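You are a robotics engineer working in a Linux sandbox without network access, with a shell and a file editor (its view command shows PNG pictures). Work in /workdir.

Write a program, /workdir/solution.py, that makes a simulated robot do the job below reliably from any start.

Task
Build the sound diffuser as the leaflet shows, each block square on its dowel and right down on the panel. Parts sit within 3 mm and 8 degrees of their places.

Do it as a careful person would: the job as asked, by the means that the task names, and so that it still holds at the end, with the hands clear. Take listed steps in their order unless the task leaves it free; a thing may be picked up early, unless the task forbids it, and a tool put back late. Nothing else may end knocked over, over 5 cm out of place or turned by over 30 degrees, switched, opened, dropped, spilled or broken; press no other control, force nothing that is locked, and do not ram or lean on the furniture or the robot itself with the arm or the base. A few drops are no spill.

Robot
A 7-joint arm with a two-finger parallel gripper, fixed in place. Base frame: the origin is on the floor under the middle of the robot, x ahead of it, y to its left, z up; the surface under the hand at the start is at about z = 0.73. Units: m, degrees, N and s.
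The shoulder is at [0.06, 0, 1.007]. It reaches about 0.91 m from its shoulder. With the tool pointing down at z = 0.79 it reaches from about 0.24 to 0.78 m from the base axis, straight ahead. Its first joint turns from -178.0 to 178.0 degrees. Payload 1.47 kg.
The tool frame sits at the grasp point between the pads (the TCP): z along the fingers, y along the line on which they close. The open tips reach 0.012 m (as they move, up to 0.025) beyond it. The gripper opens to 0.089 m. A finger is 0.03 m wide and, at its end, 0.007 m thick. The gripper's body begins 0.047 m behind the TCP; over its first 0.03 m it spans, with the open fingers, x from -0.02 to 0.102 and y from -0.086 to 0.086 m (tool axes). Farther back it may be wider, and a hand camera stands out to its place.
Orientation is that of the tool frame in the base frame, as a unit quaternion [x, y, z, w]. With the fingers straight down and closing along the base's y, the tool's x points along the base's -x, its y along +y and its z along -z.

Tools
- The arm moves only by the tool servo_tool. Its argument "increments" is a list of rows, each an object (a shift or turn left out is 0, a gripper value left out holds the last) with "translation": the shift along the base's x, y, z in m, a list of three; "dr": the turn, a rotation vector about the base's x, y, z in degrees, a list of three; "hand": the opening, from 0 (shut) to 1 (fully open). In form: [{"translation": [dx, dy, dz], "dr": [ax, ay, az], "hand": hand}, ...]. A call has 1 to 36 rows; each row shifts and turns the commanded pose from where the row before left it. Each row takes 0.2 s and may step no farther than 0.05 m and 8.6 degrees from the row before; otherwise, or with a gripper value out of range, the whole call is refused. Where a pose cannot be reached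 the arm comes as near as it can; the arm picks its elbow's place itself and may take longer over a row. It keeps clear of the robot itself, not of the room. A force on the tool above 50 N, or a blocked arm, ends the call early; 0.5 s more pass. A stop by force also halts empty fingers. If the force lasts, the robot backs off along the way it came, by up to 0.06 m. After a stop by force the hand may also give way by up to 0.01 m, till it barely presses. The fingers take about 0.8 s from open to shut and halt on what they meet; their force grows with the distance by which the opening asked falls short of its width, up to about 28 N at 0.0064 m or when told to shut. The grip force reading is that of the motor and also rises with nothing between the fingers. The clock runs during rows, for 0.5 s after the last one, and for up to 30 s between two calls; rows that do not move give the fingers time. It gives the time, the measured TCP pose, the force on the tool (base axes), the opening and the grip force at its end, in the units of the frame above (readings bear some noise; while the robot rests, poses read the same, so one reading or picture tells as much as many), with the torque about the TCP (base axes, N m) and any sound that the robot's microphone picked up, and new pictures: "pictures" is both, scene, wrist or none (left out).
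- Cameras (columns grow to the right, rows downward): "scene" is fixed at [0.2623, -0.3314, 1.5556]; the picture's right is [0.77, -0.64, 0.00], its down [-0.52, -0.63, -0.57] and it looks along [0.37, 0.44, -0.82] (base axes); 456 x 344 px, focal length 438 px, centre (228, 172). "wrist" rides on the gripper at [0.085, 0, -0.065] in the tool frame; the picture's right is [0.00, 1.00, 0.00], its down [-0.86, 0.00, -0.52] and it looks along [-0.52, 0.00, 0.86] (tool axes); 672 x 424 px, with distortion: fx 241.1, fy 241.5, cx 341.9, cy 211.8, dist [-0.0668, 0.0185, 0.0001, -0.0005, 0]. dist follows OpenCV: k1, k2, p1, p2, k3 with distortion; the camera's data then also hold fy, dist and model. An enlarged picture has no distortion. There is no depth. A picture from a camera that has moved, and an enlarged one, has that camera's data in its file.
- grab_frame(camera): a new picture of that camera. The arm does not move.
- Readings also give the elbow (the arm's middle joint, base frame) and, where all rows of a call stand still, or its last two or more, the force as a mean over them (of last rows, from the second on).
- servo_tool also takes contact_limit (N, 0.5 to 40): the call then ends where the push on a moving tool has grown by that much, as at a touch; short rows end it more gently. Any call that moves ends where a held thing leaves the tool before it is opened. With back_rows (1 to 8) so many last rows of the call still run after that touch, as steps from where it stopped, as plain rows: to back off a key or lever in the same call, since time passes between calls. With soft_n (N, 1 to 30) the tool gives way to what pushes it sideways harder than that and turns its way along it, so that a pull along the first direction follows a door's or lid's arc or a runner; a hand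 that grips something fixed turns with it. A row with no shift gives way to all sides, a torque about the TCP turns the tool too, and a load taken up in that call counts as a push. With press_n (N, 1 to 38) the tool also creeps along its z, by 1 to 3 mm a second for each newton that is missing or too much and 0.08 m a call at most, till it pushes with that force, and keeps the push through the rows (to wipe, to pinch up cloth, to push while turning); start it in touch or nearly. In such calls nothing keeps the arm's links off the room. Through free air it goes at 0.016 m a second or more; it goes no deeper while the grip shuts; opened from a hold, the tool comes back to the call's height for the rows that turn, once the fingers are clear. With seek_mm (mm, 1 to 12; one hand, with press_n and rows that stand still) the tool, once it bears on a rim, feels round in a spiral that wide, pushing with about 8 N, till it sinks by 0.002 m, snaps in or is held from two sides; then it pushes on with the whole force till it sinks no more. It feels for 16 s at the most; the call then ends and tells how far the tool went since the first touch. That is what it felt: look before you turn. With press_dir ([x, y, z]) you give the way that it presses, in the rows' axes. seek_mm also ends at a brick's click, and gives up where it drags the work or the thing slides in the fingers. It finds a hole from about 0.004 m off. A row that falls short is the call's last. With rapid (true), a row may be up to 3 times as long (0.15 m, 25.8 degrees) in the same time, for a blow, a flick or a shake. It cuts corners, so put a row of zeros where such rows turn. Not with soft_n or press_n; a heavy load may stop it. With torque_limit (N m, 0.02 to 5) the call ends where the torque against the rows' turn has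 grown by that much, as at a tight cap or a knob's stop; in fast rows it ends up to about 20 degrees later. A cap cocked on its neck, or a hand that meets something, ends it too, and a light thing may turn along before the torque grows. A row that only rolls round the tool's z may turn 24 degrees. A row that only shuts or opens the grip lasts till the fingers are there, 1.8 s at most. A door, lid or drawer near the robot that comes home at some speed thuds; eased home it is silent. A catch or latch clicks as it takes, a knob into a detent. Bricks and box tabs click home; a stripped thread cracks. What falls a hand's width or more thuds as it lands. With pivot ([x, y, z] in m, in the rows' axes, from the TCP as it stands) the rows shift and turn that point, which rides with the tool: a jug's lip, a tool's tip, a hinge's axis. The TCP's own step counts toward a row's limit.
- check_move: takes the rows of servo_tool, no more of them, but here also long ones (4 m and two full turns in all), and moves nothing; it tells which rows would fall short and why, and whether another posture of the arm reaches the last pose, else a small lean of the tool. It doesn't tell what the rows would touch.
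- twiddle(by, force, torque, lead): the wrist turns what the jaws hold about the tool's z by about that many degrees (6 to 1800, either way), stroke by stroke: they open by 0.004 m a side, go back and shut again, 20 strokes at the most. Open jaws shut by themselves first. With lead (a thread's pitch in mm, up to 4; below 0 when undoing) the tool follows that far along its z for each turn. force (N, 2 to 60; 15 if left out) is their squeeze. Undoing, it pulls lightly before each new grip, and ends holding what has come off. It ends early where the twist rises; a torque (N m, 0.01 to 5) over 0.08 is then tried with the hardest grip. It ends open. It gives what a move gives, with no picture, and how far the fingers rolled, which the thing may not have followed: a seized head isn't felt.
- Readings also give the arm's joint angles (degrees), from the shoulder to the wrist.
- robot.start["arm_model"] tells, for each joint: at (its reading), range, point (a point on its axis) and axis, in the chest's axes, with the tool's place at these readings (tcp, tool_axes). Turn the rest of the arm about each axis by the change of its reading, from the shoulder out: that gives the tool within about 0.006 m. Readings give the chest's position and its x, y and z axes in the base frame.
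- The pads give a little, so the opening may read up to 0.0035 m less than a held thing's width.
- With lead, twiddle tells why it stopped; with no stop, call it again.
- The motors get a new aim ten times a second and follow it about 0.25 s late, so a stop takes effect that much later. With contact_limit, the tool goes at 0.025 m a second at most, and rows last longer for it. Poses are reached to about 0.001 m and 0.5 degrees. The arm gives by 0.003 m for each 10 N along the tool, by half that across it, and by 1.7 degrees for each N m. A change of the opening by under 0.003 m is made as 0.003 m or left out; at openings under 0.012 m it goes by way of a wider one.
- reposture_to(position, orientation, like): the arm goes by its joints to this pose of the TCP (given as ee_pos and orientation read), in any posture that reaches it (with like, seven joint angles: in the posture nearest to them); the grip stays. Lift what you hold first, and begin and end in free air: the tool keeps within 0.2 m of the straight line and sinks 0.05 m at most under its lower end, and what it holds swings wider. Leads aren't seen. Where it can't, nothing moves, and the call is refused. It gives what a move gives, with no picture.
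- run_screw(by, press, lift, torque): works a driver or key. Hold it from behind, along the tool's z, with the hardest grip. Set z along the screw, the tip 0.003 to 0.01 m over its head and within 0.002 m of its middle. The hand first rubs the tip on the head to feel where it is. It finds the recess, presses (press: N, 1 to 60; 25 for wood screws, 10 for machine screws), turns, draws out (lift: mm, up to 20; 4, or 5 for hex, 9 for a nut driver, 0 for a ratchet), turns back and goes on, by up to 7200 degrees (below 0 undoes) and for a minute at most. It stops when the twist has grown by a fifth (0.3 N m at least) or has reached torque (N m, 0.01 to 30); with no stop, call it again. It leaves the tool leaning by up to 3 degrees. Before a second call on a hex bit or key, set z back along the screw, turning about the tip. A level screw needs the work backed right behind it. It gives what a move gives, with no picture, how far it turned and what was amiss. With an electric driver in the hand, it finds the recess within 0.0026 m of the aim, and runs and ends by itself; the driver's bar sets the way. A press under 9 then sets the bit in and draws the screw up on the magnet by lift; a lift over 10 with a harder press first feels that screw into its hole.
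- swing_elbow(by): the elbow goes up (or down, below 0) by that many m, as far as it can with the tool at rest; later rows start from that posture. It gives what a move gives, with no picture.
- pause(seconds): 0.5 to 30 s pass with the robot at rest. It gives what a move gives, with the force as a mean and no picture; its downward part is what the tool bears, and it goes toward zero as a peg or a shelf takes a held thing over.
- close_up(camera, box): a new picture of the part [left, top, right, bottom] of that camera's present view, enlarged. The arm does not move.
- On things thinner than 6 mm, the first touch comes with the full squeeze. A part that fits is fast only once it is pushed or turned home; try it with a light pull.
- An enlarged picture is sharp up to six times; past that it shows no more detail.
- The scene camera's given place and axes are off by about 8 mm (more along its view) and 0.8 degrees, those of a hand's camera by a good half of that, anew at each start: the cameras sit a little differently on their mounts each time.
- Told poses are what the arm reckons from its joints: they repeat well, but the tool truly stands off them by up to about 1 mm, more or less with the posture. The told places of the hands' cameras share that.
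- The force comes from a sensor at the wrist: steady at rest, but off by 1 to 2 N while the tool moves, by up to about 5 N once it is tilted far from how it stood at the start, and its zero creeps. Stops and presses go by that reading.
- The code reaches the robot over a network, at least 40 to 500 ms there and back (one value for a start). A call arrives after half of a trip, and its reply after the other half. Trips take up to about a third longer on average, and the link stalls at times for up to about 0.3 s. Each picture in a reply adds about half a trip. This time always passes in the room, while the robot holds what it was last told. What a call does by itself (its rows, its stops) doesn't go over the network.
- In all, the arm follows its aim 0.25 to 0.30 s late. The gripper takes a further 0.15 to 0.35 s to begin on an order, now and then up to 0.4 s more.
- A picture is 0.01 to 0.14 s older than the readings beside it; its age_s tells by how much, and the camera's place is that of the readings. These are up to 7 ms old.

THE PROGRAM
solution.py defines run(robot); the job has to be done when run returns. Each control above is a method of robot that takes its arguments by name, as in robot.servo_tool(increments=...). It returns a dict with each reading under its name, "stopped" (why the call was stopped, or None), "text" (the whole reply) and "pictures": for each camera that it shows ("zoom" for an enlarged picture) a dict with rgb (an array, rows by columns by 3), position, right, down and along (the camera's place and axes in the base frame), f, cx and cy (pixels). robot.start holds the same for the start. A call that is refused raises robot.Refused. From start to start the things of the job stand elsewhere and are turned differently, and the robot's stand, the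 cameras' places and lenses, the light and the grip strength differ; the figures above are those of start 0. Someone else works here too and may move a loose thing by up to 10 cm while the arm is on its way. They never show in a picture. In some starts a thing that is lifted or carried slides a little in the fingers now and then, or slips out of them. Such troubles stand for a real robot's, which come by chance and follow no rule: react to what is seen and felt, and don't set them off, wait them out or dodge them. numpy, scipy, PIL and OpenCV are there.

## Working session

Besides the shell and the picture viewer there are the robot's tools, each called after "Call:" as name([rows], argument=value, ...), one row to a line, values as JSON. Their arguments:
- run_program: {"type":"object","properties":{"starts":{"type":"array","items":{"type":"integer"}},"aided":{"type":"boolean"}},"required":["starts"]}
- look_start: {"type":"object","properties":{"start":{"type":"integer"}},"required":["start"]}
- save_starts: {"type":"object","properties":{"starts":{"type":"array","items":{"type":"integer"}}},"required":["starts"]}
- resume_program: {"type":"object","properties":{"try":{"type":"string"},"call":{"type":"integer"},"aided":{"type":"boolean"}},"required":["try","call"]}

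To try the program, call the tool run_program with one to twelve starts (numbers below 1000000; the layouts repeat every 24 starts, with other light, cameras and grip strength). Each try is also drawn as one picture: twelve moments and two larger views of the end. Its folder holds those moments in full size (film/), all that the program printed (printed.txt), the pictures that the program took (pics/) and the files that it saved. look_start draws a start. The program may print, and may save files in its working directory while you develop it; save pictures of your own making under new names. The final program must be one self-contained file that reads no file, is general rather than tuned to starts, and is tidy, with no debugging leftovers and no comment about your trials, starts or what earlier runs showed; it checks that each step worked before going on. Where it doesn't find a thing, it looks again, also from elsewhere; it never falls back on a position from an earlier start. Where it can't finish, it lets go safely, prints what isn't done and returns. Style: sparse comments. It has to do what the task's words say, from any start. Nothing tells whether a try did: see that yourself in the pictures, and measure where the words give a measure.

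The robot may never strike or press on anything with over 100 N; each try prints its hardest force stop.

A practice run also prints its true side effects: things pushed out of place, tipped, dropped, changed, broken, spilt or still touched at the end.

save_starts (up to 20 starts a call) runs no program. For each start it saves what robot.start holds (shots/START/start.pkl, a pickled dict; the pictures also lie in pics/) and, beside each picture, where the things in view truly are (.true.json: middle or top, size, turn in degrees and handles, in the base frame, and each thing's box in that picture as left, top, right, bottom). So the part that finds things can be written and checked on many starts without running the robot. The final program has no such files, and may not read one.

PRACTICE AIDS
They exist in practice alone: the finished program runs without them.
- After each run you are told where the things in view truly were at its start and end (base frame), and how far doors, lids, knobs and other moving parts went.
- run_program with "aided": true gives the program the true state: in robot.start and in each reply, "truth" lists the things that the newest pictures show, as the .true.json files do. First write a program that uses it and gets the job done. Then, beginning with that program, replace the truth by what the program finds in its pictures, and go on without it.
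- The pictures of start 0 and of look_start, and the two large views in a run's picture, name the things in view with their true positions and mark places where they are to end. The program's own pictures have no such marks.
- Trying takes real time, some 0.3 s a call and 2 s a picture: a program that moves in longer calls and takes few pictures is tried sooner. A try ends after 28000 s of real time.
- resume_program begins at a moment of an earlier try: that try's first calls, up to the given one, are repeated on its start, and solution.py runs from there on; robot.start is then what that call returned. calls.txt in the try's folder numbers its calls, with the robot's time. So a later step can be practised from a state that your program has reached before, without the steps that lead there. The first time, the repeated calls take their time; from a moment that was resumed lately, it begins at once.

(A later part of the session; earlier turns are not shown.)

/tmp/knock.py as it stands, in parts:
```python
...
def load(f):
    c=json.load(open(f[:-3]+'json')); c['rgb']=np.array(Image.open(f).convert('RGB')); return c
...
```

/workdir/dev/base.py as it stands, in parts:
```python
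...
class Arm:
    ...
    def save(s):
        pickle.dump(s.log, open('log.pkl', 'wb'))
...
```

Call:
run_program(starts=[7201,7203,7205,7207,7209,7211,7212,7214,7216,7218,7220,7222])

```text
start 7201: the program ran to its end; ended at 661 s after 430 calls; force stops 0; side effects: none; picture: runs/034_start7201/film.png
truly, at the start (base frame, m): diffuser back panel middle [0.636, -0.028, 0.757], turned -92.0 degrees; teal wood block middle [0.708, -0.27, 0.771], turned -104.0 degrees; brown wood block middle [0.71, -0.195, 0.781], turned -97.0 degrees; orange wood block middle [0.626, -0.342, 0.761], turned -90.0 degrees; brown wood block middle [0.63, -0.193, 0.781], turned -83.0 degrees; brown wood block middle [0.721, 0.135, 0.781], turned -101.0 degrees; cream wood block middle [0.546, -0.34, 0.751], turned -94.0 degrees; teal wood block middle [0.628, -0.267, 0.771], turned -87.0 degrees; orange wood block middle [0.55, -0.19, 0.761], turned -80.0 degrees; orange wood block middle [0.561, 0.14, 0.761], turned -98.0 degrees; teal wood block middle [0.724, 0.21, 0.771], turned -91.0 degrees; brown wood block middle [0.641, 0.137, 0.781], turned -84.0 degrees; cream wood block middle [0.548, -0.265, 0.751], turned -102.0 degrees; cream wood block middle [0.646, 0.287, 0.751], turned -95.0 degrees; orange wood block middle [0.564, 0.215, 0.761], turned -88.0 degrees; cream wood block middle [0.566, 0.29, 0.751], turned -81.0 degrees
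truly, at the end (base frame, m): diffuser back panel middle [0.636, -0.028, 0.757], turned -92.0 degrees; teal wood block middle [0.71, 0.029, 0.793], turned -92.0 degrees; brown wood block middle [0.708, -0.011, 0.803], turned -92.0 degrees; orange wood block middle [0.707, -0.05, 0.783], turned -92.0 degrees; brown wood block middle [0.67, 0.03, 0.803], turned -92.0 degrees; brown wood block middle [0.706, -0.089, 0.803], turned -92.0 degrees; cream wood block middle [0.627, -0.087, 0.773], turned -92.0 degrees; teal wood block middle [0.629, -0.007, 0.793], turned -92.0 degrees; orange wood block middle [0.63, 0.032, 0.783], turned -92.0 degrees; orange wood block middle [0.589, -0.006, 0.783], turned -91.0 degrees; teal wood block middle [0.667, -0.048, 0.793], turned -92.0 degrees; brown wood block middle [0.628, -0.047, 0.803], turned -92.0 degrees; cream wood block middle [0.588, -0.046, 0.773], turned -92.0 degrees; cream wood block middle [0.669, -0.009, 0.773], turned -92.0 degrees; orange wood block middle [0.666, -0.088, 0.783], turned -92.0 degrees; cream wood block middle [0.591, 0.033, 0.773], turned -92.0 degrees
Done: all blocks sit on their dowels.

start 7203: the program ran to its end; ended at 699 s after 437 calls; force stops 0; side effects: none; picture: runs/034_start7203/film.png
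truly, at the start (base frame, m): diffuser back panel middle [0.62, 0.086, 0.757], turned -91.0 degrees; teal wood block middle [0.697, -0.155, 0.771], turned -103.0 degrees; brown wood block middle [0.698, -0.08, 0.781], turned -96.0 degrees; orange wood block middle [0.616, -0.229, 0.761], turned -89.0 degrees; brown wood block middle [0.618, -0.079, 0.781], turned -82.0 degrees; brown wood block middle [0.702, 0.25, 0.781], turned -100.0 degrees; cream wood block middle [0.536, -0.228, 0.751], turned -93.0 degrees; teal wood block middle [0.617, -0.154, 0.771], turned -86.0 degrees; orange wood block middle [0.538, -0.078, 0.761], turned -79.0 degrees; orange wood block middle [0.542, 0.252, 0.761], turned -97.0 degrees; teal wood block middle [0.703, 0.325, 0.771], turned -90.0 degrees; brown wood block middle [0.622, 0.251, 0.781], turned -83.0 degrees; cream wood block middle [0.537, -0.153, 0.751], turned -101.0 degrees; cream wood block middle [0.624, 0.401, 0.751], turned -94.0 degrees; orange wood block middle [0.543, 0.327, 0.761], turned -87.0 degrees; cream wood block middle [0.544, 0.402, 0.751], turned -80.0 degrees
truly, at the end (base frame, m): diffuser back panel middle [0.62, 0.086, 0.757], turned -91.0 degrees; teal wood block middle [0.652, 0.066, 0.793], turned -91.0 degrees; brown wood block middle [0.691, 0.026, 0.803], turned -91.0 degrees; orange wood block middle [0.692, 0.065, 0.783], turned -91.0 degrees; brown wood block middle [0.613, 0.067, 0.803], turned -91.0 degrees; brown wood block middle [0.692, 0.105, 0.803], turned -91.0 degrees; cream wood block middle [0.573, 0.146, 0.773], turned -91.0 degrees; teal wood block middle [0.572, 0.027, 0.793], turned -91.0 degrees; orange wood block middle [0.573, 0.106, 0.783], turned -91.0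 degrees; orange wood block middle [0.613, 0.145, 0.783], turned -91.0 degrees; teal wood block middle [0.693, 0.145, 0.793], turned -91.0 degrees; brown wood block middle [0.653, 0.145, 0.803], turned -91.0 degrees; cream wood block middle [0.573, 0.067, 0.773], turned -91.0 degrees; cream wood block middle [0.652, 0.105, 0.773], turned -90.0 degrees; orange wood block middle [0.651, 0.026, 0.783], turned -90.0 degrees; cream wood block middle [0.611, 0.027, 0.773], turned -91.0 degrees
Done: all blocks sit on their dowels.

start 7205: the program ran to its end; ended at 728 s after 461 calls; force stops 0; side effects: none; picture: runs/034_start7205/film.png
truly, at the start (base frame, m): diffuser back panel middle [0.681, 0.13, 0.757], turned -89.0 degrees; teal wood block middle [0.764, -0.109, 0.771], turned -101.0 degrees; brown wood block middle [0.764, -0.034, 0.781], turned -94.0 degrees; orange wood block middle [0.685, -0.185, 0.761], turned -87.0 degrees; brown wood block middle [0.684, -0.035, 0.781], turned -80.0 degrees; brown wood block middle [0.759, 0.296, 0.781], turned -98.0 degrees; cream wood block middle [0.605, -0.186, 0.751], turned -91.0 degrees; teal wood block middle [0.684, -0.11, 0.771], turned -84.0 degrees; orange wood block middle [0.604, -0.036, 0.761], turned -77.0 degrees; orange wood block middle [0.599, 0.294, 0.761], turned -95.0 degrees; teal wood block middle [0.758, 0.371, 0.771], turned -88.0 degrees; brown wood block middle [0.679, 0.295, 0.781], turned -81.0 degrees; cream wood block middle [0.605, -0.111, 0.751], turned -99.0 degrees; cream wood block middle [0.677, 0.445, 0.751], turned -92.0 degrees; orange wood block middle [0.598, 0.369, 0.761], turned -85.0 degrees; cream wood block middle [0.597, 0.444, 0.751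], turned -78.0 degrees
truly, at the end (base frame, m): diffuser back panel middle [0.682, 0.13, 0.757], turned -89.0 degrees; teal wood block middle [0.714, 0.111, 0.793], turned -89.0 degrees; brown wood block middle [0.754, 0.071, 0.803], turned -89.0 degrees; orange wood block middle [0.754, 0.111, 0.783], turned -89.0 degrees; brown wood block middle [0.675, 0.11, 0.803], turned -90.0 degrees; brown wood block middle [0.753, 0.15, 0.803], turned -89.0 degrees; cream wood block middle [0.634, 0.188, 0.773], turned -90.0 degrees; teal wood block middle [0.635, 0.07, 0.793], turned -90.0 degrees; orange wood block middle [0.635, 0.149, 0.783], turned -89.0 degrees; orange wood block middle [0.674, 0.189, 0.783], turned -90.0 degrees; teal wood block middle [0.753, 0.19, 0.793], turned -89.0 degrees; brown wood block middle [0.713, 0.19, 0.803], turned -89.0 degrees; cream wood block middle [0.635, 0.109, 0.773], turned -89.0 degrees; cream wood block middle [0.714, 0.15, 0.773], turned -88.0 degrees; orange wood block middle [0.715, 0.071, 0.783], turned -89.0 degrees; cream wood block middle [0.675, 0.071, 0.773], turned -89.0 degrees
Done: all blocks sit on their dowels.

start 7207: the program ran to its end; ended at 650 s after 430 calls; force stops 0; side effects: none; picture: runs/034_start7207/film.png
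truly, at the start (base frame, m): diffuser back panel middle [0.614, 0.12, 0.757], turned -88.0 degrees; teal wood block middle [0.702, -0.117, 0.771], turned -100.0 degrees; brown wood block middle [0.7, -0.042, 0.781], turned -93.0 degrees; orange wood block middle [0.625, -0.195, 0.761], turned -86.0 degrees; brown wood block middle [0.62, -0.045, 0.781], turned -79.0 degrees; brown wood block middle [0.689, 0.288, 0.781], turned -97.0 degrees; cream wood block middle [0.545, -0.197, 0.751], turned -90.0 degrees; teal wood block middle [0.622, -0.12, 0.771], turned -83.0 degrees; orange wood block middle [0.555, -0.029, 0.761], turned 175.0 degrees; orange wood block middle [0.529, 0.283, 0.761], turned -94.0 degrees; teal wood block middle [0.687, 0.363, 0.771], turned -87.0 degrees; brown wood block middle [0.609, 0.285, 0.781], turned -80.0 degrees; cream wood block middle [0.542, -0.122, 0.751], turned -98.0 degrees; cream wood block middle [0.604, 0.435, 0.751], turned -91.0 degrees; orange wood block middle [0.527, 0.357, 0.761], turned -84.0 degrees; cream wood block middle [0.524, 0.432, 0.751], turned -77.0 degrees
truly, at the end (base frame, m): diffuser back panel middle [0.615, 0.12, 0.757], turned -88.0 degrees; teal wood block middle [0.648, 0.101, 0.793], turned -88.0 degrees; brown wood block middle [0.688, 0.063, 0.803], turned -88.0 degrees; orange wood block middle [0.687, 0.103, 0.783], turned -88.0 degrees; brown wood block middle [0.608, 0.1, 0.803], turned -88.0 degrees; brown wood block middle [0.686, 0.142, 0.803], turned -88.0 degrees; cream wood block middle [0.566, 0.178, 0.773], turned -88.0 degrees; teal wood block middle [0.57, 0.059, 0.793], turned -88.0 degrees; orange wood block middle [0.567, 0.138, 0.783], turned -178.0 degrees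; orange wood block middle [0.605, 0.179, 0.783], turned -88.0 degrees; teal wood block middle [0.684, 0.181, 0.793], turned -88.0 degrees; brown wood block middle [0.645, 0.18, 0.803], turned -88.0 degrees; cream wood block middle [0.569, 0.099, 0.773], turned -88.0 degrees; cream wood block middle [0.646, 0.141, 0.773], turned -88.0 degrees; orange wood block middle [0.648, 0.062, 0.783], turned -88.0 degrees; cream wood block middle [0.609, 0.061, 0.773], turned -88.0 degrees
Done: all blocks sit on their dowels.

start 7209: the program ran to its end; ended at 1032 s after 505 calls; force stops 0; side effects: none; picture: runs/034_start7209/film.png
truly, at the start (base frame, m): diffuser back panel middle [0.638, 0.025, 0.757], turned -91.0 degrees; teal wood block middle [0.713, -0.216, 0.771], turned -103.0 degrees; brown wood block middle [0.714, -0.141, 0.781], turned -96.0 degrees; orange wood block middle [0.631, -0.29, 0.761], turned -89.0 degrees; brown wood block middle [0.634, -0.14, 0.781], turned -82.0 degrees; brown wood block middle [0.721, 0.189, 0.781], turned -100.0 degrees; cream wood block middle [0.551, -0.288, 0.751], turned -93.0 degrees; teal wood block middle [0.633, -0.215, 0.771], turned -86.0 degrees; orange wood block middle [0.554, -0.138, 0.761], turned -79.0 degrees; orange wood block middle [0.561, 0.192, 0.761], turned -97.0 degrees; teal wood block middle [0.723, 0.264, 0.771], turned -90.0 degrees; brown wood block middle [0.641, 0.19, 0.781], turned -83.0 degrees; cream wood block middle [0.553, -0.213, 0.751], turned -101.0 degrees; cream wood block middle [0.645, 0.34, 0.751], turned -94.0 degrees; orange wood block middle [0.563, 0.267, 0.761], turned -87.0 degrees; cream wood block middle [0.565, 0.342, 0.751], turned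 -80.0 degrees
truly, at the end (base frame, m): diffuser back panel middle [0.639, 0.025, 0.757], turned -91.0 degrees; teal wood block middle [0.67, 0.005, 0.793], turned -91.0 degrees; brown wood block middle [0.709, -0.036, 0.803], turned -91.0 degrees; orange wood block middle [0.71, 0.004, 0.783], turned -91.0 degrees; brown wood block middle [0.631, 0.005, 0.803], turned 89.0 degrees; brown wood block middle [0.711, 0.043, 0.803], turned -91.0 degrees; cream wood block middle [0.593, 0.085, 0.773], turned -91.0 degrees; teal wood block middle [0.591, -0.033, 0.793], turned -91.0 degrees; orange wood block middle [0.592, 0.046, 0.783], turned -91.0 degrees; orange wood block middle [0.633, 0.085, 0.783], turned -91.0 degrees; teal wood block middle [0.711, 0.083, 0.793], turned -91.0 degrees; brown wood block middle [0.672, 0.084, 0.803], turned -91.0 degrees; cream wood block middle [0.591, 0.007, 0.773], turned -91.0 degrees; cream wood block middle [0.671, 0.044, 0.773], turned -91.0 degrees; orange wood block middle [0.669, -0.035, 0.783], turned -91.0 degrees; cream wood block middle [0.63, -0.034, 0.773], turned -91.0 degrees
Done: all blocks sit on their dowels.

start 7211: the program ran to its end; ended at 737 s after 427 calls; force stops 0; side effects: none; picture: runs/034_start7211/film.png
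truly, at the start (base frame, m): diffuser back panel middle [0.67, 0.077, 0.757], turned -90.0 degrees; teal wood block middle [0.75, -0.163, 0.771], turned -102.0 degrees; brown wood block middle [0.75, -0.088, 0.781], turned -95.0 degrees; orange wood block middle [0.67, -0.238, 0.761], turned -88.0 degrees; brown wood block middle [0.67, -0.088, 0.781], turned -81.0 degrees; brown wood block middle [0.75, 0.242, 0.781], turned -99.0 degrees; cream wood block middle [0.59, -0.238, 0.751], turned -92.0 degrees; teal wood block middle [0.67, -0.163, 0.771], turned -85.0 degrees; orange wood block middle [0.59, -0.088, 0.761], turned -78.0 degrees; orange wood block middle [0.59, 0.242, 0.761], turned -96.0 degrees; teal wood block middle [0.75, 0.317, 0.771], turned -89.0 degrees; brown wood block middle [0.67, 0.242, 0.781], turned -82.0 degrees; cream wood block middle [0.59, -0.163, 0.751], turned -100.0 degrees; cream wood block middle [0.67, 0.392, 0.751], turned -93.0 degrees; orange wood block middle [0.59, 0.317, 0.761], turned -86.0 degrees; cream wood block middle [0.59, 0.392, 0.751], turned -79.0 degrees
truly, at the end (base frame, m): diffuser back panel middle [0.67, 0.077, 0.757], turned -90.0 degrees; teal wood block middle [0.702, 0.057, 0.793], turned -90.0 degrees; brown wood block middle [0.741, 0.018, 0.803], turned -90.0 degrees; orange wood block middle [0.741, 0.057, 0.783], turned -90.0 degrees; brown wood block middle [0.662, 0.058, 0.803], turned -90.0 degrees; brown wood block middle [0.741, 0.097, 0.803], turned -90.0 degrees; cream wood block middle [0.623, 0.136, 0.773], turned -90.0 degrees; teal wood block middle [0.623, 0.018, 0.793], turned -90.0 degrees; orange wood block middle [0.623, 0.097, 0.783], turned -90.0 degrees; orange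 wood block middle [0.662, 0.137, 0.783], turned -90.0 degrees; teal wood block middle [0.741, 0.136, 0.793], turned -90.0 degrees; brown wood block middle [0.702, 0.137, 0.803], turned -90.0 degrees; cream wood block middle [0.622, 0.058, 0.773], turned -90.0 degrees; cream wood block middle [0.702, 0.097, 0.773], turned -90.0 degrees; orange wood block middle [0.701, 0.018, 0.783], turned -90.0 degrees; cream wood block middle [0.662, 0.018, 0.773], turned -90.0 degrees
Done: all blocks sit on their dowels.

start 7212: the program ran to its end; ended at 756 s after 480 calls; force stops 0; side effects: none; picture: runs/034_start7212/film.png
truly, at the start (base frame, m): diffuser back panel middle [0.619, 0.218, 0.757], turned -89.0 degrees; teal wood block middle [0.705, -0.02, 0.771], turned -101.0 degrees; brown wood block middle [0.703, 0.055, 0.781], turned -94.0 degrees; orange wood block middle [0.627, -0.097, 0.761], turned -87.0 degrees; brown wood block middle [0.623, 0.053, 0.781], turned -80.0 degrees; brown wood block middle [0.695, 0.385, 0.781], turned -98.0 degrees; cream wood block middle [0.547, -0.099, 0.751], turned -91.0 degrees; teal wood block middle [0.625, -0.022, 0.771], turned -84.0 degrees; orange wood block middle [0.543, 0.051, 0.761], turned -77.0 degrees; orange wood block middle [0.535, 0.381, 0.761], turned -95.0 degrees; teal wood block middle [0.693, 0.46, 0.771], turned -88.0 degrees; brown wood block middle [0.615, 0.383, 0.781], turned -81.0 degrees; cream wood block middle [0.545, -0.024, 0.751], turned -99.0 degrees; cream wood block middle [0.611, 0.533, 0.751], turned -92.0 degrees; orange wood block middle [0.533, 0.456, 0.761], turned -85.0 degrees; cream wood block middle [0.494, 0.518, 0.751], turned -89.0 degrees
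truly, at the end (base frame, m): diffuser back panel middle [0.62, 0.218, 0.757], turned -89.0 degrees; teal wood block middle [0.612, 0.238, 0.793], turned -88.0 degrees; brown wood block middle [0.65, 0.278, 0.803], turned -89.0 degrees; orange wood block middle [0.61, 0.278, 0.783], turned -88.0 degrees; brown wood block middle [0.613, 0.198, 0.803], turned -88.0 degrees; brown wood block middle [0.691, 0.24, 0.803], turned -89.0 degrees; cream wood block middle [0.571, 0.276, 0.773], turned -88.0 degrees; teal wood block middle [0.574, 0.158, 0.793], turned -88.0 degrees; orange wood block middle [0.572, 0.237, 0.783], turned -88.0 degrees; orange wood block middle [0.653, 0.16, 0.783], turned -88.0 degrees; teal wood block middle [0.69, 0.279, 0.793], turned -88.0 degrees; brown wood block middle [0.692, 0.161, 0.803], turned -88.0 degrees; cream wood block middle [0.573, 0.197, 0.773], turned -88.0 degrees; cream wood block middle [0.651, 0.239, 0.773], turned -89.0 degrees; orange wood block middle [0.691, 0.2, 0.783], turned -88.0 degrees; cream wood block middle [0.613, 0.159, 0.773], turned -88.0 degrees
Done: all blocks sit on their dowels.

start 7214: the program ran to its end; ended at 760 s after 480 calls; force stops 0; side effects: none; picture: runs/034_start7214/film.png
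truly, at the start (base frame, m): diffuser back panel middle [0.644, 0.136, 0.757], turned -90.0 degrees; teal wood block middle [0.722, -0.105, 0.771], turned -102.0 degrees; brown wood block middle [0.723, -0.03, 0.781], turned -95.0 degrees; orange wood block middle [0.642, -0.179, 0.761], turned -88.0 degrees; brown wood block middle [0.643, -0.029, 0.781], turned -81.0 degrees; brown wood block middle [0.725, 0.3, 0.781], turned -99.0 degrees; cream wood block middle [0.562, -0.179, 0.751], turned -92.0 degrees; teal wood block middle [0.642, -0.104, 0.771], turned -85.0 degrees; orange wood block middle [0.563, -0.029, 0.761], turned -78.0 degrees; orange wood block middle [0.565, 0.301, 0.761], turned -96.0 degrees; teal wood block middle [0.726, 0.375, 0.771], turned -89.0 degrees; brown wood block middle [0.645, 0.301, 0.781], turned -82.0 degrees; cream wood block middle [0.562, -0.104, 0.751], turned -100.0 degrees; cream wood block middle [0.646, 0.451, 0.751], turned -93.0 degrees; orange wood block middle [0.566, 0.376, 0.761], turned -86.0 degrees; cream wood block middle [0.566, 0.451, 0.751], turned -79.0 degrees
truly, at the end (base frame, m): diffuser back panel middle [0.644, 0.136, 0.757], turned -90.0 degrees; teal wood block middle [0.637, 0.155, 0.793], turned -91.0 degrees; brown wood block middle [0.716, 0.076, 0.803], turned -91.0 degrees; orange wood block middle [0.676, 0.076, 0.783], turned -90.0 degrees; brown wood block middle [0.637, 0.116, 0.803], turned -90.0 degrees; brown wood block middle [0.716, 0.155, 0.803], turned -90.0 degrees; cream wood block middle [0.598, 0.195, 0.773], turned -91.0 degrees; teal wood block middle [0.597, 0.077, 0.793], turned -90.0 degrees; orange wood block middle [0.597, 0.156, 0.783], turned -90.0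 degrees; orange wood block middle [0.637, 0.195, 0.783], turned -91.0 degrees; teal wood block middle [0.716, 0.195, 0.793], turned -90.0 degrees; brown wood block middle [0.677, 0.195, 0.803], turned -91.0 degrees; cream wood block middle [0.597, 0.116, 0.773], turned -91.0 degrees; cream wood block middle [0.676, 0.155, 0.773], turned -91.0 degrees; orange wood block middle [0.716, 0.116, 0.783], turned -91.0 degrees; cream wood block middle [0.636, 0.077, 0.773], turned -90.0 degrees
Done: all blocks sit on their dowels.

start 7216: the program ran to its end; ended at 707 s after 459 calls; force stops 0; side effects: none; picture: runs/034_start7216/film.png
truly, at the start (base frame, m): diffuser back panel middle [0.678, 0.118, 0.757], turned -87.0 degrees; teal wood block middle [0.772, -0.117, 0.771], turned -99.0 degrees; brown wood block middle [0.767, -0.042, 0.781], turned -92.0 degrees; orange wood block middle [0.696, -0.196, 0.761], turned -85.0 degrees; brown wood block middle [0.688, -0.047, 0.781], turned -78.0 degrees; brown wood block middle [0.748, 0.288, 0.781], turned -96.0 degrees; cream wood block middle [0.616, -0.201, 0.751], turned -89.0 degrees; teal wood block middle [0.692, -0.121, 0.771], turned -82.0 degrees; orange wood block middle [0.608, -0.051, 0.761], turned -75.0 degrees; orange wood block middle [0.589, 0.278, 0.761], turned -93.0 degrees; teal wood block middle [0.744, 0.362, 0.771], turned -86.0 degrees; brown wood block middle [0.669, 0.283, 0.781], turned -79.0 degrees; cream wood block middle [0.612, -0.126, 0.751], turned -97.0 degrees; cream wood block middle [0.66, 0.433, 0.751], turned -90.0 degrees; orange wood block middle [0.584, 0.353, 0.761], turned -83.0 degrees; cream wood block middle [0.58, 0.428, 0.751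], turned -76.0 degrees
truly, at the end (base frame, m): diffuser back panel middle [0.679, 0.118, 0.757], turned -87.0 degrees; teal wood block middle [0.712, 0.1, 0.793], turned -86.0 degrees; brown wood block middle [0.754, 0.063, 0.803], turned -87.0 degrees; orange wood block middle [0.751, 0.102, 0.783], turned -86.0 degrees; brown wood block middle [0.672, 0.098, 0.803], turned -87.0 degrees; brown wood block middle [0.749, 0.142, 0.803], turned -87.0 degrees; cream wood block middle [0.628, 0.174, 0.773], turned -87.0 degrees; teal wood block middle [0.635, 0.057, 0.793], turned -86.0 degrees; orange wood block middle [0.631, 0.135, 0.783], turned -86.0 degrees; orange wood block middle [0.668, 0.177, 0.783], turned -87.0 degrees; teal wood block middle [0.747, 0.181, 0.793], turned -87.0 degrees; brown wood block middle [0.707, 0.179, 0.803], turned -86.0 degrees; cream wood block middle [0.633, 0.096, 0.773], turned -87.0 degrees; cream wood block middle [0.709, 0.14, 0.773], turned -87.0 degrees; orange wood block middle [0.714, 0.061, 0.783], turned -86.0 degrees; cream wood block middle [0.674, 0.059, 0.773], turned -86.0 degrees
Done: all blocks sit on their dowels.

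start 7218: the program ran to its end; ended at 844 s after 449 calls; force stops 0; side effects: none; picture: runs/034_start7218/film.png
truly, at the start (base frame, m): diffuser back panel middle [0.628, 0.129, 0.757], turned -89.0 degrees; teal wood block middle [0.71, -0.11, 0.771], turned -101.0 degrees; brown wood block middle [0.71, -0.035, 0.781], turned -94.0 degrees; orange wood block middle [0.631, -0.186, 0.761], turned -87.0 degrees; brown wood block middle [0.63, -0.036, 0.781], turned -80.0 degrees; brown wood block middle [0.706, 0.295, 0.781], turned -98.0 degrees; cream wood block middle [0.551, -0.187, 0.751], turned -91.0 degrees; teal wood block middle [0.63, -0.111, 0.771], turned -84.0 degrees; orange wood block middle [0.55, -0.037, 0.761], turned -77.0 degrees; orange wood block middle [0.546, 0.293, 0.761], turned -95.0 degrees; teal wood block middle [0.705, 0.37, 0.771], turned -88.0 degrees; brown wood block middle [0.626, 0.294, 0.781], turned -81.0 degrees; cream wood block middle [0.551, -0.112, 0.751], turned -99.0 degrees; cream wood block middle [0.624, 0.444, 0.751], turned -92.0 degrees; orange wood block middle [0.545, 0.368, 0.761], turned -85.0 degrees; cream wood block middle [0.544, 0.443, 0.751], turned -78.0 degrees
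truly, at the end (base frame, m): diffuser back panel middle [0.628, 0.129, 0.757], turned -89.0 degrees; teal wood block middle [0.62, 0.148, 0.793], turned -89.0 degrees; brown wood block middle [0.7, 0.071, 0.803], turned -89.0 degrees; orange wood block middle [0.699, 0.11, 0.783], turned -89.0 degrees; brown wood block middle [0.621, 0.11, 0.803], turned -89.0 degrees; brown wood block middle [0.699, 0.15, 0.803], turned -89.0 degrees; cream wood block middle [0.58, 0.187, 0.773], turned -89.0 degrees; teal wood block middle [0.581, 0.07, 0.793], turned -89.0 degrees; orange wood block middle [0.581, 0.149, 0.783], turned -89.0 degrees; orange wood block middle [0.62, 0.188, 0.783], turned -89.0 degrees; teal wood block middle [0.699, 0.189, 0.793], turned -89.0 degrees; brown wood block middle [0.659, 0.188, 0.803], turned -90.0 degrees; cream wood block middle [0.581, 0.108, 0.773], turned -89.0 degrees; cream wood block middle [0.66, 0.149, 0.773], turned -90.0 degrees; orange wood block middle [0.66, 0.07, 0.783], turned -89.0 degrees; cream wood block middle [0.621, 0.07, 0.773], turned -89.0 degrees
Done: all blocks sit on their dowels.

start 7220: the program ran to its end; ended at 674 s after 429 calls; force stops 0; side effects: none; picture: runs/034_start7220/film.png
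truly, at the start (base frame, m): diffuser back panel middle [0.668, 0.068, 0.757], turned -89.0 degrees; teal wood block middle [0.75, -0.171, 0.771], turned -101.0 degrees; brown wood block middle [0.75, -0.096, 0.781], turned -94.0 degrees; orange wood block middle [0.671, -0.247, 0.761], turned -87.0 degrees; brown wood block middle [0.67, -0.097, 0.781], turned -80.0 degrees; brown wood block middle [0.747, 0.234, 0.781], turned -98.0 degrees; cream wood block middle [0.591, -0.248, 0.751], turned -91.0 degrees; teal wood block middle [0.67, -0.172, 0.771], turned -84.0 degrees; orange wood block middle [0.59, -0.098, 0.761], turned -77.0 degrees; orange wood block middle [0.587, 0.232, 0.761], turned -95.0 degrees; teal wood block middle [0.746, 0.309, 0.771], turned -88.0 degrees; brown wood block middle [0.667, 0.233, 0.781], turned -81.0 degrees; cream wood block middle [0.59, -0.173, 0.751], turned -99.0 degrees; cream wood block middle [0.665, 0.383, 0.751], turned -92.0 degrees; orange wood block middle [0.586, 0.307, 0.761], turned -85.0 degrees; cream wood block middle [0.585, 0.382, 0.751], turned -78.0 degrees
truly, at the end (base frame, m): diffuser back panel middle [0.669, 0.068, 0.757], turned -89.0 degrees; teal wood block middle [0.701, 0.048, 0.793], turned -90.0 degrees; brown wood block middle [0.741, 0.009, 0.803], turned -89.0 degrees; orange wood block middle [0.74, 0.049, 0.783], turned -90.0 degrees; brown wood block middle [0.661, 0.048, 0.803], turned -89.0 degrees; brown wood block middle [0.74, 0.088, 0.803], turned -90.0 degrees; cream wood block middle [0.621, 0.127, 0.773], turned -89.0 degrees; teal wood block middle [0.622, 0.008, 0.793], turned -89.0 degrees; orange wood block middle [0.621, 0.087, 0.783], turned -90.0 degrees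; orange wood block middle [0.66, 0.128, 0.783], turned -90.0 degrees; teal wood block middle [0.74, 0.128, 0.793], turned -90.0 degrees; brown wood block middle [0.7, 0.128, 0.803], turned -90.0 degrees; cream wood block middle [0.622, 0.048, 0.773], turned -90.0 degrees; cream wood block middle [0.7, 0.088, 0.773], turned -90.0 degrees; orange wood block middle [0.701, 0.009, 0.783], turned -89.0 degrees; cream wood block middle [0.661, 0.009, 0.773], turned -90.0 degrees
Done: all blocks sit on their dowels.

start 7222: the program ran to its end; ended at 717 s after 429 calls; force stops 0; side effects: none; picture: runs/034_start7222/film.png
truly, at the start (base frame, m): diffuser back panel middle [0.667, 0.023, 0.757], turned -87.0 degrees; teal wood block middle [0.759, -0.213, 0.771], turned -99.0 degrees; brown wood block middle [0.755, -0.138, 0.781], turned -92.0 degrees; orange wood block middle [0.682, -0.291, 0.761], turned -85.0 degrees; brown wood block middle [0.675, -0.142, 0.781], turned -78.0 degrees; brown wood block middle [0.765, 0.19, 0.781], turned 93.0 degrees; cream wood block middle [0.602, -0.295, 0.751], turned -89.0 degrees; teal wood block middle [0.679, -0.217, 0.771], turned -82.0 degrees; orange wood block middle [0.595, -0.145, 0.761], turned -75.0 degrees; orange wood block middle [0.58, 0.184, 0.761], turned -93.0 degrees; teal wood block middle [0.736, 0.267, 0.771], turned -86.0 degrees; brown wood block middle [0.66, 0.188, 0.781], turned -79.0 degrees; cream wood block middle [0.599, -0.22, 0.751], turned -97.0 degrees; cream wood block middle [0.653, 0.338, 0.751], turned -90.0 degrees; orange wood block middle [0.576, 0.259, 0.761], turned -83.0 degrees; cream wood block middle [0.573, 0.334, 0.751], turned -76.0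 degrees
truly, at the end (base frame, m): diffuser back panel middle [0.667, 0.023, 0.757], turned -87.0 degrees; teal wood block middle [0.736, 0.085, 0.793], turned -87.0 degrees; brown wood block middle [0.742, -0.033, 0.803], turned -87.0 degrees; orange wood block middle [0.74, 0.006, 0.783], turned -87.0 degrees; brown wood block middle [0.697, 0.083, 0.803], turned -88.0 degrees; brown wood block middle [0.738, 0.046, 0.803], turned 93.0 degrees; cream wood block middle [0.662, -0.037, 0.773], turned -87.0 degrees; teal wood block middle [0.659, 0.042, 0.793], turned -87.0 degrees; orange wood block middle [0.657, 0.082, 0.783], turned -87.0 degrees; orange wood block middle [0.62, 0.04, 0.783], turned -87.0 degrees; teal wood block middle [0.7, 0.004, 0.793], turned -87.0 degrees; brown wood block middle [0.661, 0.003, 0.803], turned -87.0 degrees; cream wood block middle [0.621, 0.001, 0.773], turned -87.0 degrees; cream wood block middle [0.698, 0.044, 0.773], turned -87.0 degrees; orange wood block middle [0.702, -0.035, 0.783], turned -87.0 degrees; cream wood block middle [0.617, 0.08, 0.773], turned -87.0 degrees
Done: all blocks sit on their dowels.
```

```bash
cd /workdir; cat > /tmp/meas.py <<'EOF'
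import numpy as np
D={
7201:"636 -28 -92|710 29 793 -92;708 -11 803 -92;707 -50 783 -92;670 30 803 -92;706 -89 803 -92;627 -87 773 -92;629 -7 793 -92;630 32 783 -92;589 -6 783 -91;667 -48 793 -92;628 -47 803 -92;588 -46 773 -92;669 -9 773 -92;666 -88 783 -92;591 33 773 -92",
7203:"620 86 -91|652 66 793 -91;691 26 803 -91;692 65 783 -91;613 67 803 -91;692 105 803 -91;573 146 773 -91;572 27 793 -91;573 106 783 -91;613 145 783 -91;693 145 793 -91;653 145 803 -91;573 67 773 -91;652 105 773 -90;651 26 783 -90;611 27 773 -91",
7205:"682 130 -89|714 111 793 -89;754 71 803 -89;754 111 783 -89;675 110 803 -90;753 150 803 -89;634 188 773 -90;635 70 793 -90;635 149 783 -89;674 189 783 -90;753 190 793 -89;713 190 803 -89;635 109 773 -89;714 150 773 -88;715 71 783 -89;675 71 773 -89",
7207:"615 120 -88|648 101 793 -88;688 63 803 -88;687 103 783 -88;608 100 803 -88;686 142 803 -88;566 178 773 -88;570 59 793 -88;567 138 783 -178;605 179 783 -88;684 181 793 -88;645 180 803 -88;569 99 773 -88;646 141 773 -88;648 62 783 -88;609 61 773 -88",
7209:"639 25 -91|670 5 793 -91;709 -36 803 -91;710 4 783 -91;631 5 803 89;711 43 803 -91;593 85 773 -91;591 -33 793 -91;592 46 783 -91;633 85 783 -91;711 83 793 -91;672 84 803 -91;591 7 773 -91;671 44 773 -91;669 -35 783 -91;630 -34 773 -91",
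7211:"670 77 -90|702 57 793 -90;741 18 803 -90;741 57 783 -90;662 58 803 -90;741 97 803 -90;623 136 773 -90;623 18 793 -90;623 97 783 -90;662 137 783 -90;741 136 793 -90;702 137 803 -90;622 58 773 -90;702 97 773 -90;701 18 783 -90;662 18 773 -90",
7212:"620 218 -89|612 238 793 -88;650 278 803 -89;610 278 783 -88;613 198 803 -88;691 240 803 -89;571 276 773 -88;574 158 793 -88;572 237 783 -88;653 160 783 -88;690 279 793 -88;692 161 803 -88;573 197 773 -88;651 239 773 -89;691 200 783 -88;613 159 773 -88",
7214:"644 136 -90|637 155 793 -91;716 76 803 -91;676 76 783 -90;637 116 803 -90;716 155 803 -90;598 195 773 -91;597 77 793 -90;597 156 783 -90;637 195 783 -91;716 195 793 -90;677 195 803 -91;597 116 773 -91;676 155 773 -91;716 116 783 -91;636 77 773 -90",
7216:"679 118 -87|712 100 793 -86;754 63 803 -87;751 102 783 -86;672 98 803 -87;749 142 803 -87;628 174 773 -87;635 57 793 -86;631 135 783 -86;668 177 783 -87;747 181 793 -87;707 179 803 -86;633 96 773 -87;709 140 773 -87;714 61 783 -86;674 59 773 -86",
7218:"628 129 -89|620 148 793 -89;700 71 803 -89;699 110 783 -89;621 110 803 -89;699 150 803 -89;580 187 773 -89;581 70 793 -89;581 149 783 -89;620 188 783 -89;699 189 793 -89;659 188 803 -90;581 108 773 -89;660 149 773 -90;660 70 783 -89;621 70 773 -89",
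7220:"669 68 -89|701 48 793 -90;741 9 803 -89;740 49 783 -90;661 48 803 -89;740 88 803 -90;621 127 773 -89;622 8 793 -89;621 87 783 -90;660 128 783 -90;740 128 793 -90;700 128 803 -90;622 48 773 -90;700 88 773 -90;701 9 783 -89;661 9 773 -90",
7222:"667 23 -87|736 85 793 -87;742 -33 803 -87;740 6 783 -87;697 83 803 -88;738 46 803 93;662 -37 773 -87;659 42 793 -87;657 82 783 -87;620 40 783 -87;700 4 793 -87;661 3 803 -87;621 1 773 -87;698 44 773 -87;702 -35 783 -87;617 80 773 -87"}
order='tbobbctootbccoc'; plan=['tbob','bcto','otbc','coct']; Z=dict(c=773,o=783,t=793,b=803)
for s,d in D.items():
    p,b=d.split('|'); px,py,pa=map(float,p.split()); a=np.radians(pa+90); cells=set(); e=[];ang=[];ok=True
    for c,x in zip(order,b.split(';')):
        x,y,z,w=map(float,x.split()); u=(x-px)*np.cos(a)+(y-py)*np.sin(a)-12; v=-(x-px)*np.sin(a)+(y-py)*np.cos(a)
        i,j=round(1.5-u/39.5),round(1.5-v/39.5); cells.add((i,j)); ok&=plan[i][j]==c and z==Z[c]
        e.append(np.hypot(u-(1.5-i)*39.5,v-(1.5-j)*39.5)); ang.append(abs((w-pa+45)%90-45))
    print(s,ok,len(cells),'%.1f mm'%max(e),max(ang),'deg')
EOF
python3 /tmp/meas.py
cat > /tmp/events.py <<'EOF'
import glob, json, numpy as np
from PIL import Image, ImageDraw
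rows=[]; ends=[]
for d in sorted(glob.glob('runs/034_*')):
    s=d[-4:]
    calls=[l.split() for l in open(d+'/calls.txt')]
    idx=[int(c[0]) for c in calls if c[3]=='close_up']
    files=sorted(glob.glob(d+'/pics/*_zoom.png'), key=lambda f:int(f.split('/')[-1].split('_')[0]))
    P=np.array([json.load(open(f[:-3]+'json'))['position'] for f in files])
    ev=[k for k in range(len(P)) if np.linalg.norm(P[k]-P[-4])<0.004]
    seq=''.join({'servo_tool':'s','close_up':'c','pause':'p','reposture_to':'R'}.get(c[3],'?') for c in calls)
    import re
    print(s,len(calls),'surveys',ev,'lowering attempts',len(re.findall('p+cc',seq)))
    for k in ev[1:-1]:
        print('    ',k,seq[idx[k]-22:idx[k]]); rows.append((s,k,[files[j] for j in (k-2,k-1,k,k+2,k+4)]))
    ends.append((s,files[-4]))
W,H=380,240
im=Image.new('RGB',(W*5,H*len(rows))); dr=ImageDraw.Draw(im)
for r,(s,k,fs) in enumerate(rows):
    for c,f in enumerate(fs):
        im.paste(Image.open(f).convert('RGB').resize((W,H),Image.LANCZOS),(c*W,r*H)); dr.rectangle((c*W,r*H,c*W+70,r*H+12),fill='black'); dr.text((c*W+2,r*H),f'{s} {k}',fill='yellow')
im.save('/tmp/ev0.png')
im=Image.new('RGB',(400*4,424*3)); dr=ImageDraw.Draw(im)
for n,(s,f) in enumerate(ends):
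    q=Image.open(f).convert('RGB'); w,h=q.size
    im.paste(q.crop((w*.27,h*.12,w*.73,h*.9)).resize((400,424),Image.LANCZOS),(n%4*400,n//4*424)); dr.text((n%4*400+3,n//4*424+3),s,fill='yellow')
im.save('/tmp/ends.png')
EOF
python3 /tmp/events.py
```

```text
7201 True 15 1.1 mm 1.0 deg
7203 True 15 1.3 mm 1.0 deg
7205 True 15 1.0 mm 1.0 deg
7207 True 15 0.8 mm 0.0 deg
7209 True 15 1.0 mm 0.0 deg
7211 True 15 1.1 mm 0.0 deg
7212 True 15 1.5 mm 1.0 deg
7214 True 15 1.3 mm 1.0 deg
7216 True 15 1.0 mm 1.0 deg
7218 True 15 1.3 mm 1.0 deg
7220 True 15 1.3 mm 1.0 deg
7222 True 15 1.6 mm 1.0 deg
7201 430 surveys [10, 142] lowering attempts 16
7203 437 surveys [10, 144] lowering attempts 17
7205 461 surveys [10, 15, 30, 158] lowering attempts 16
     15 ssssscscscscscscsssssc
     30 csscsssscscsccspccsssc
7207 430 surveys [10, 142] lowering attempts 16
7209 505 surveys [10, 136, 168] lowering attempts 16
     136 spccsssssscscsssscsssc
7211 427 surveys [10, 142] lowering attempts 16
7212 480 surveys [10, 72, 90, 162] lowering attempts 16
     72 pccsssssscsscsssscsssc
     90 pccsssssscsscsssscsssc
7214 480 surveys [10, 88, 122, 162] lowering attempts 16
     88 spccsssssscscsssscsssc
     122 ppccsssssscscsssscsssc
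7216 459 surveys [10, 64, 152] lowering attempts 16
     64 pccsssssscsscsssscsssc
7218 449 surveys [10, 87, 151] lowering attempts 16
     87 cscsccspccsssssscscssc
7220 429 surveys [10, 142] lowering attempts 16
7222 429 surveys [10, 142] lowering attempts 16
```

View /tmp/ends.png

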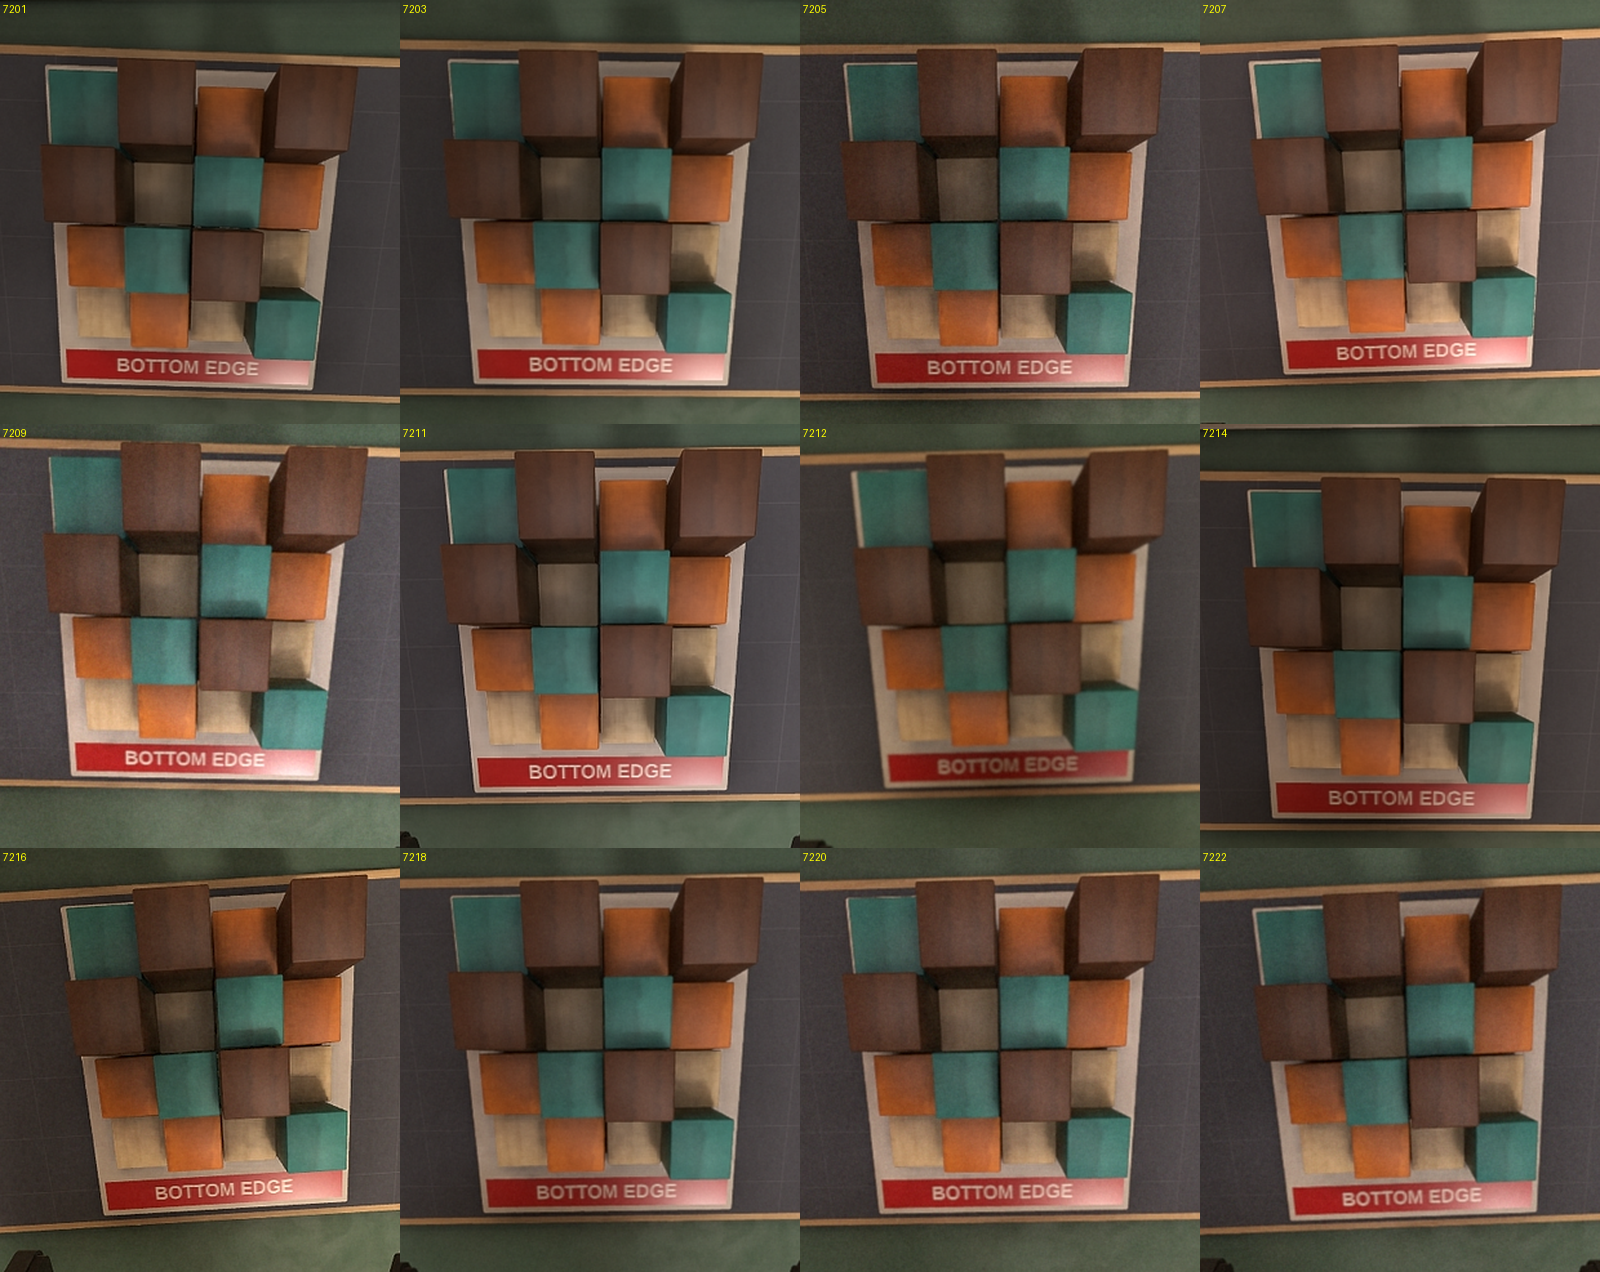

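View /tmp/ev0.png

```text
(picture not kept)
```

```bash
cd /workdir; md5sum solution.py dev/final_v2.py runs/034_start7201/solution.py; grep -n -E "open\(|pickle|truth|dev-only" solution.py
```

```text
11b37fcb8af097aa0eb03a68decb31ea  solution.py
11b37fcb8af097aa0eb03a68decb31ea  dev/final_v2.py
11b37fcb8af097aa0eb03a68decb31ea  runs/034_start7201/solution.py
```

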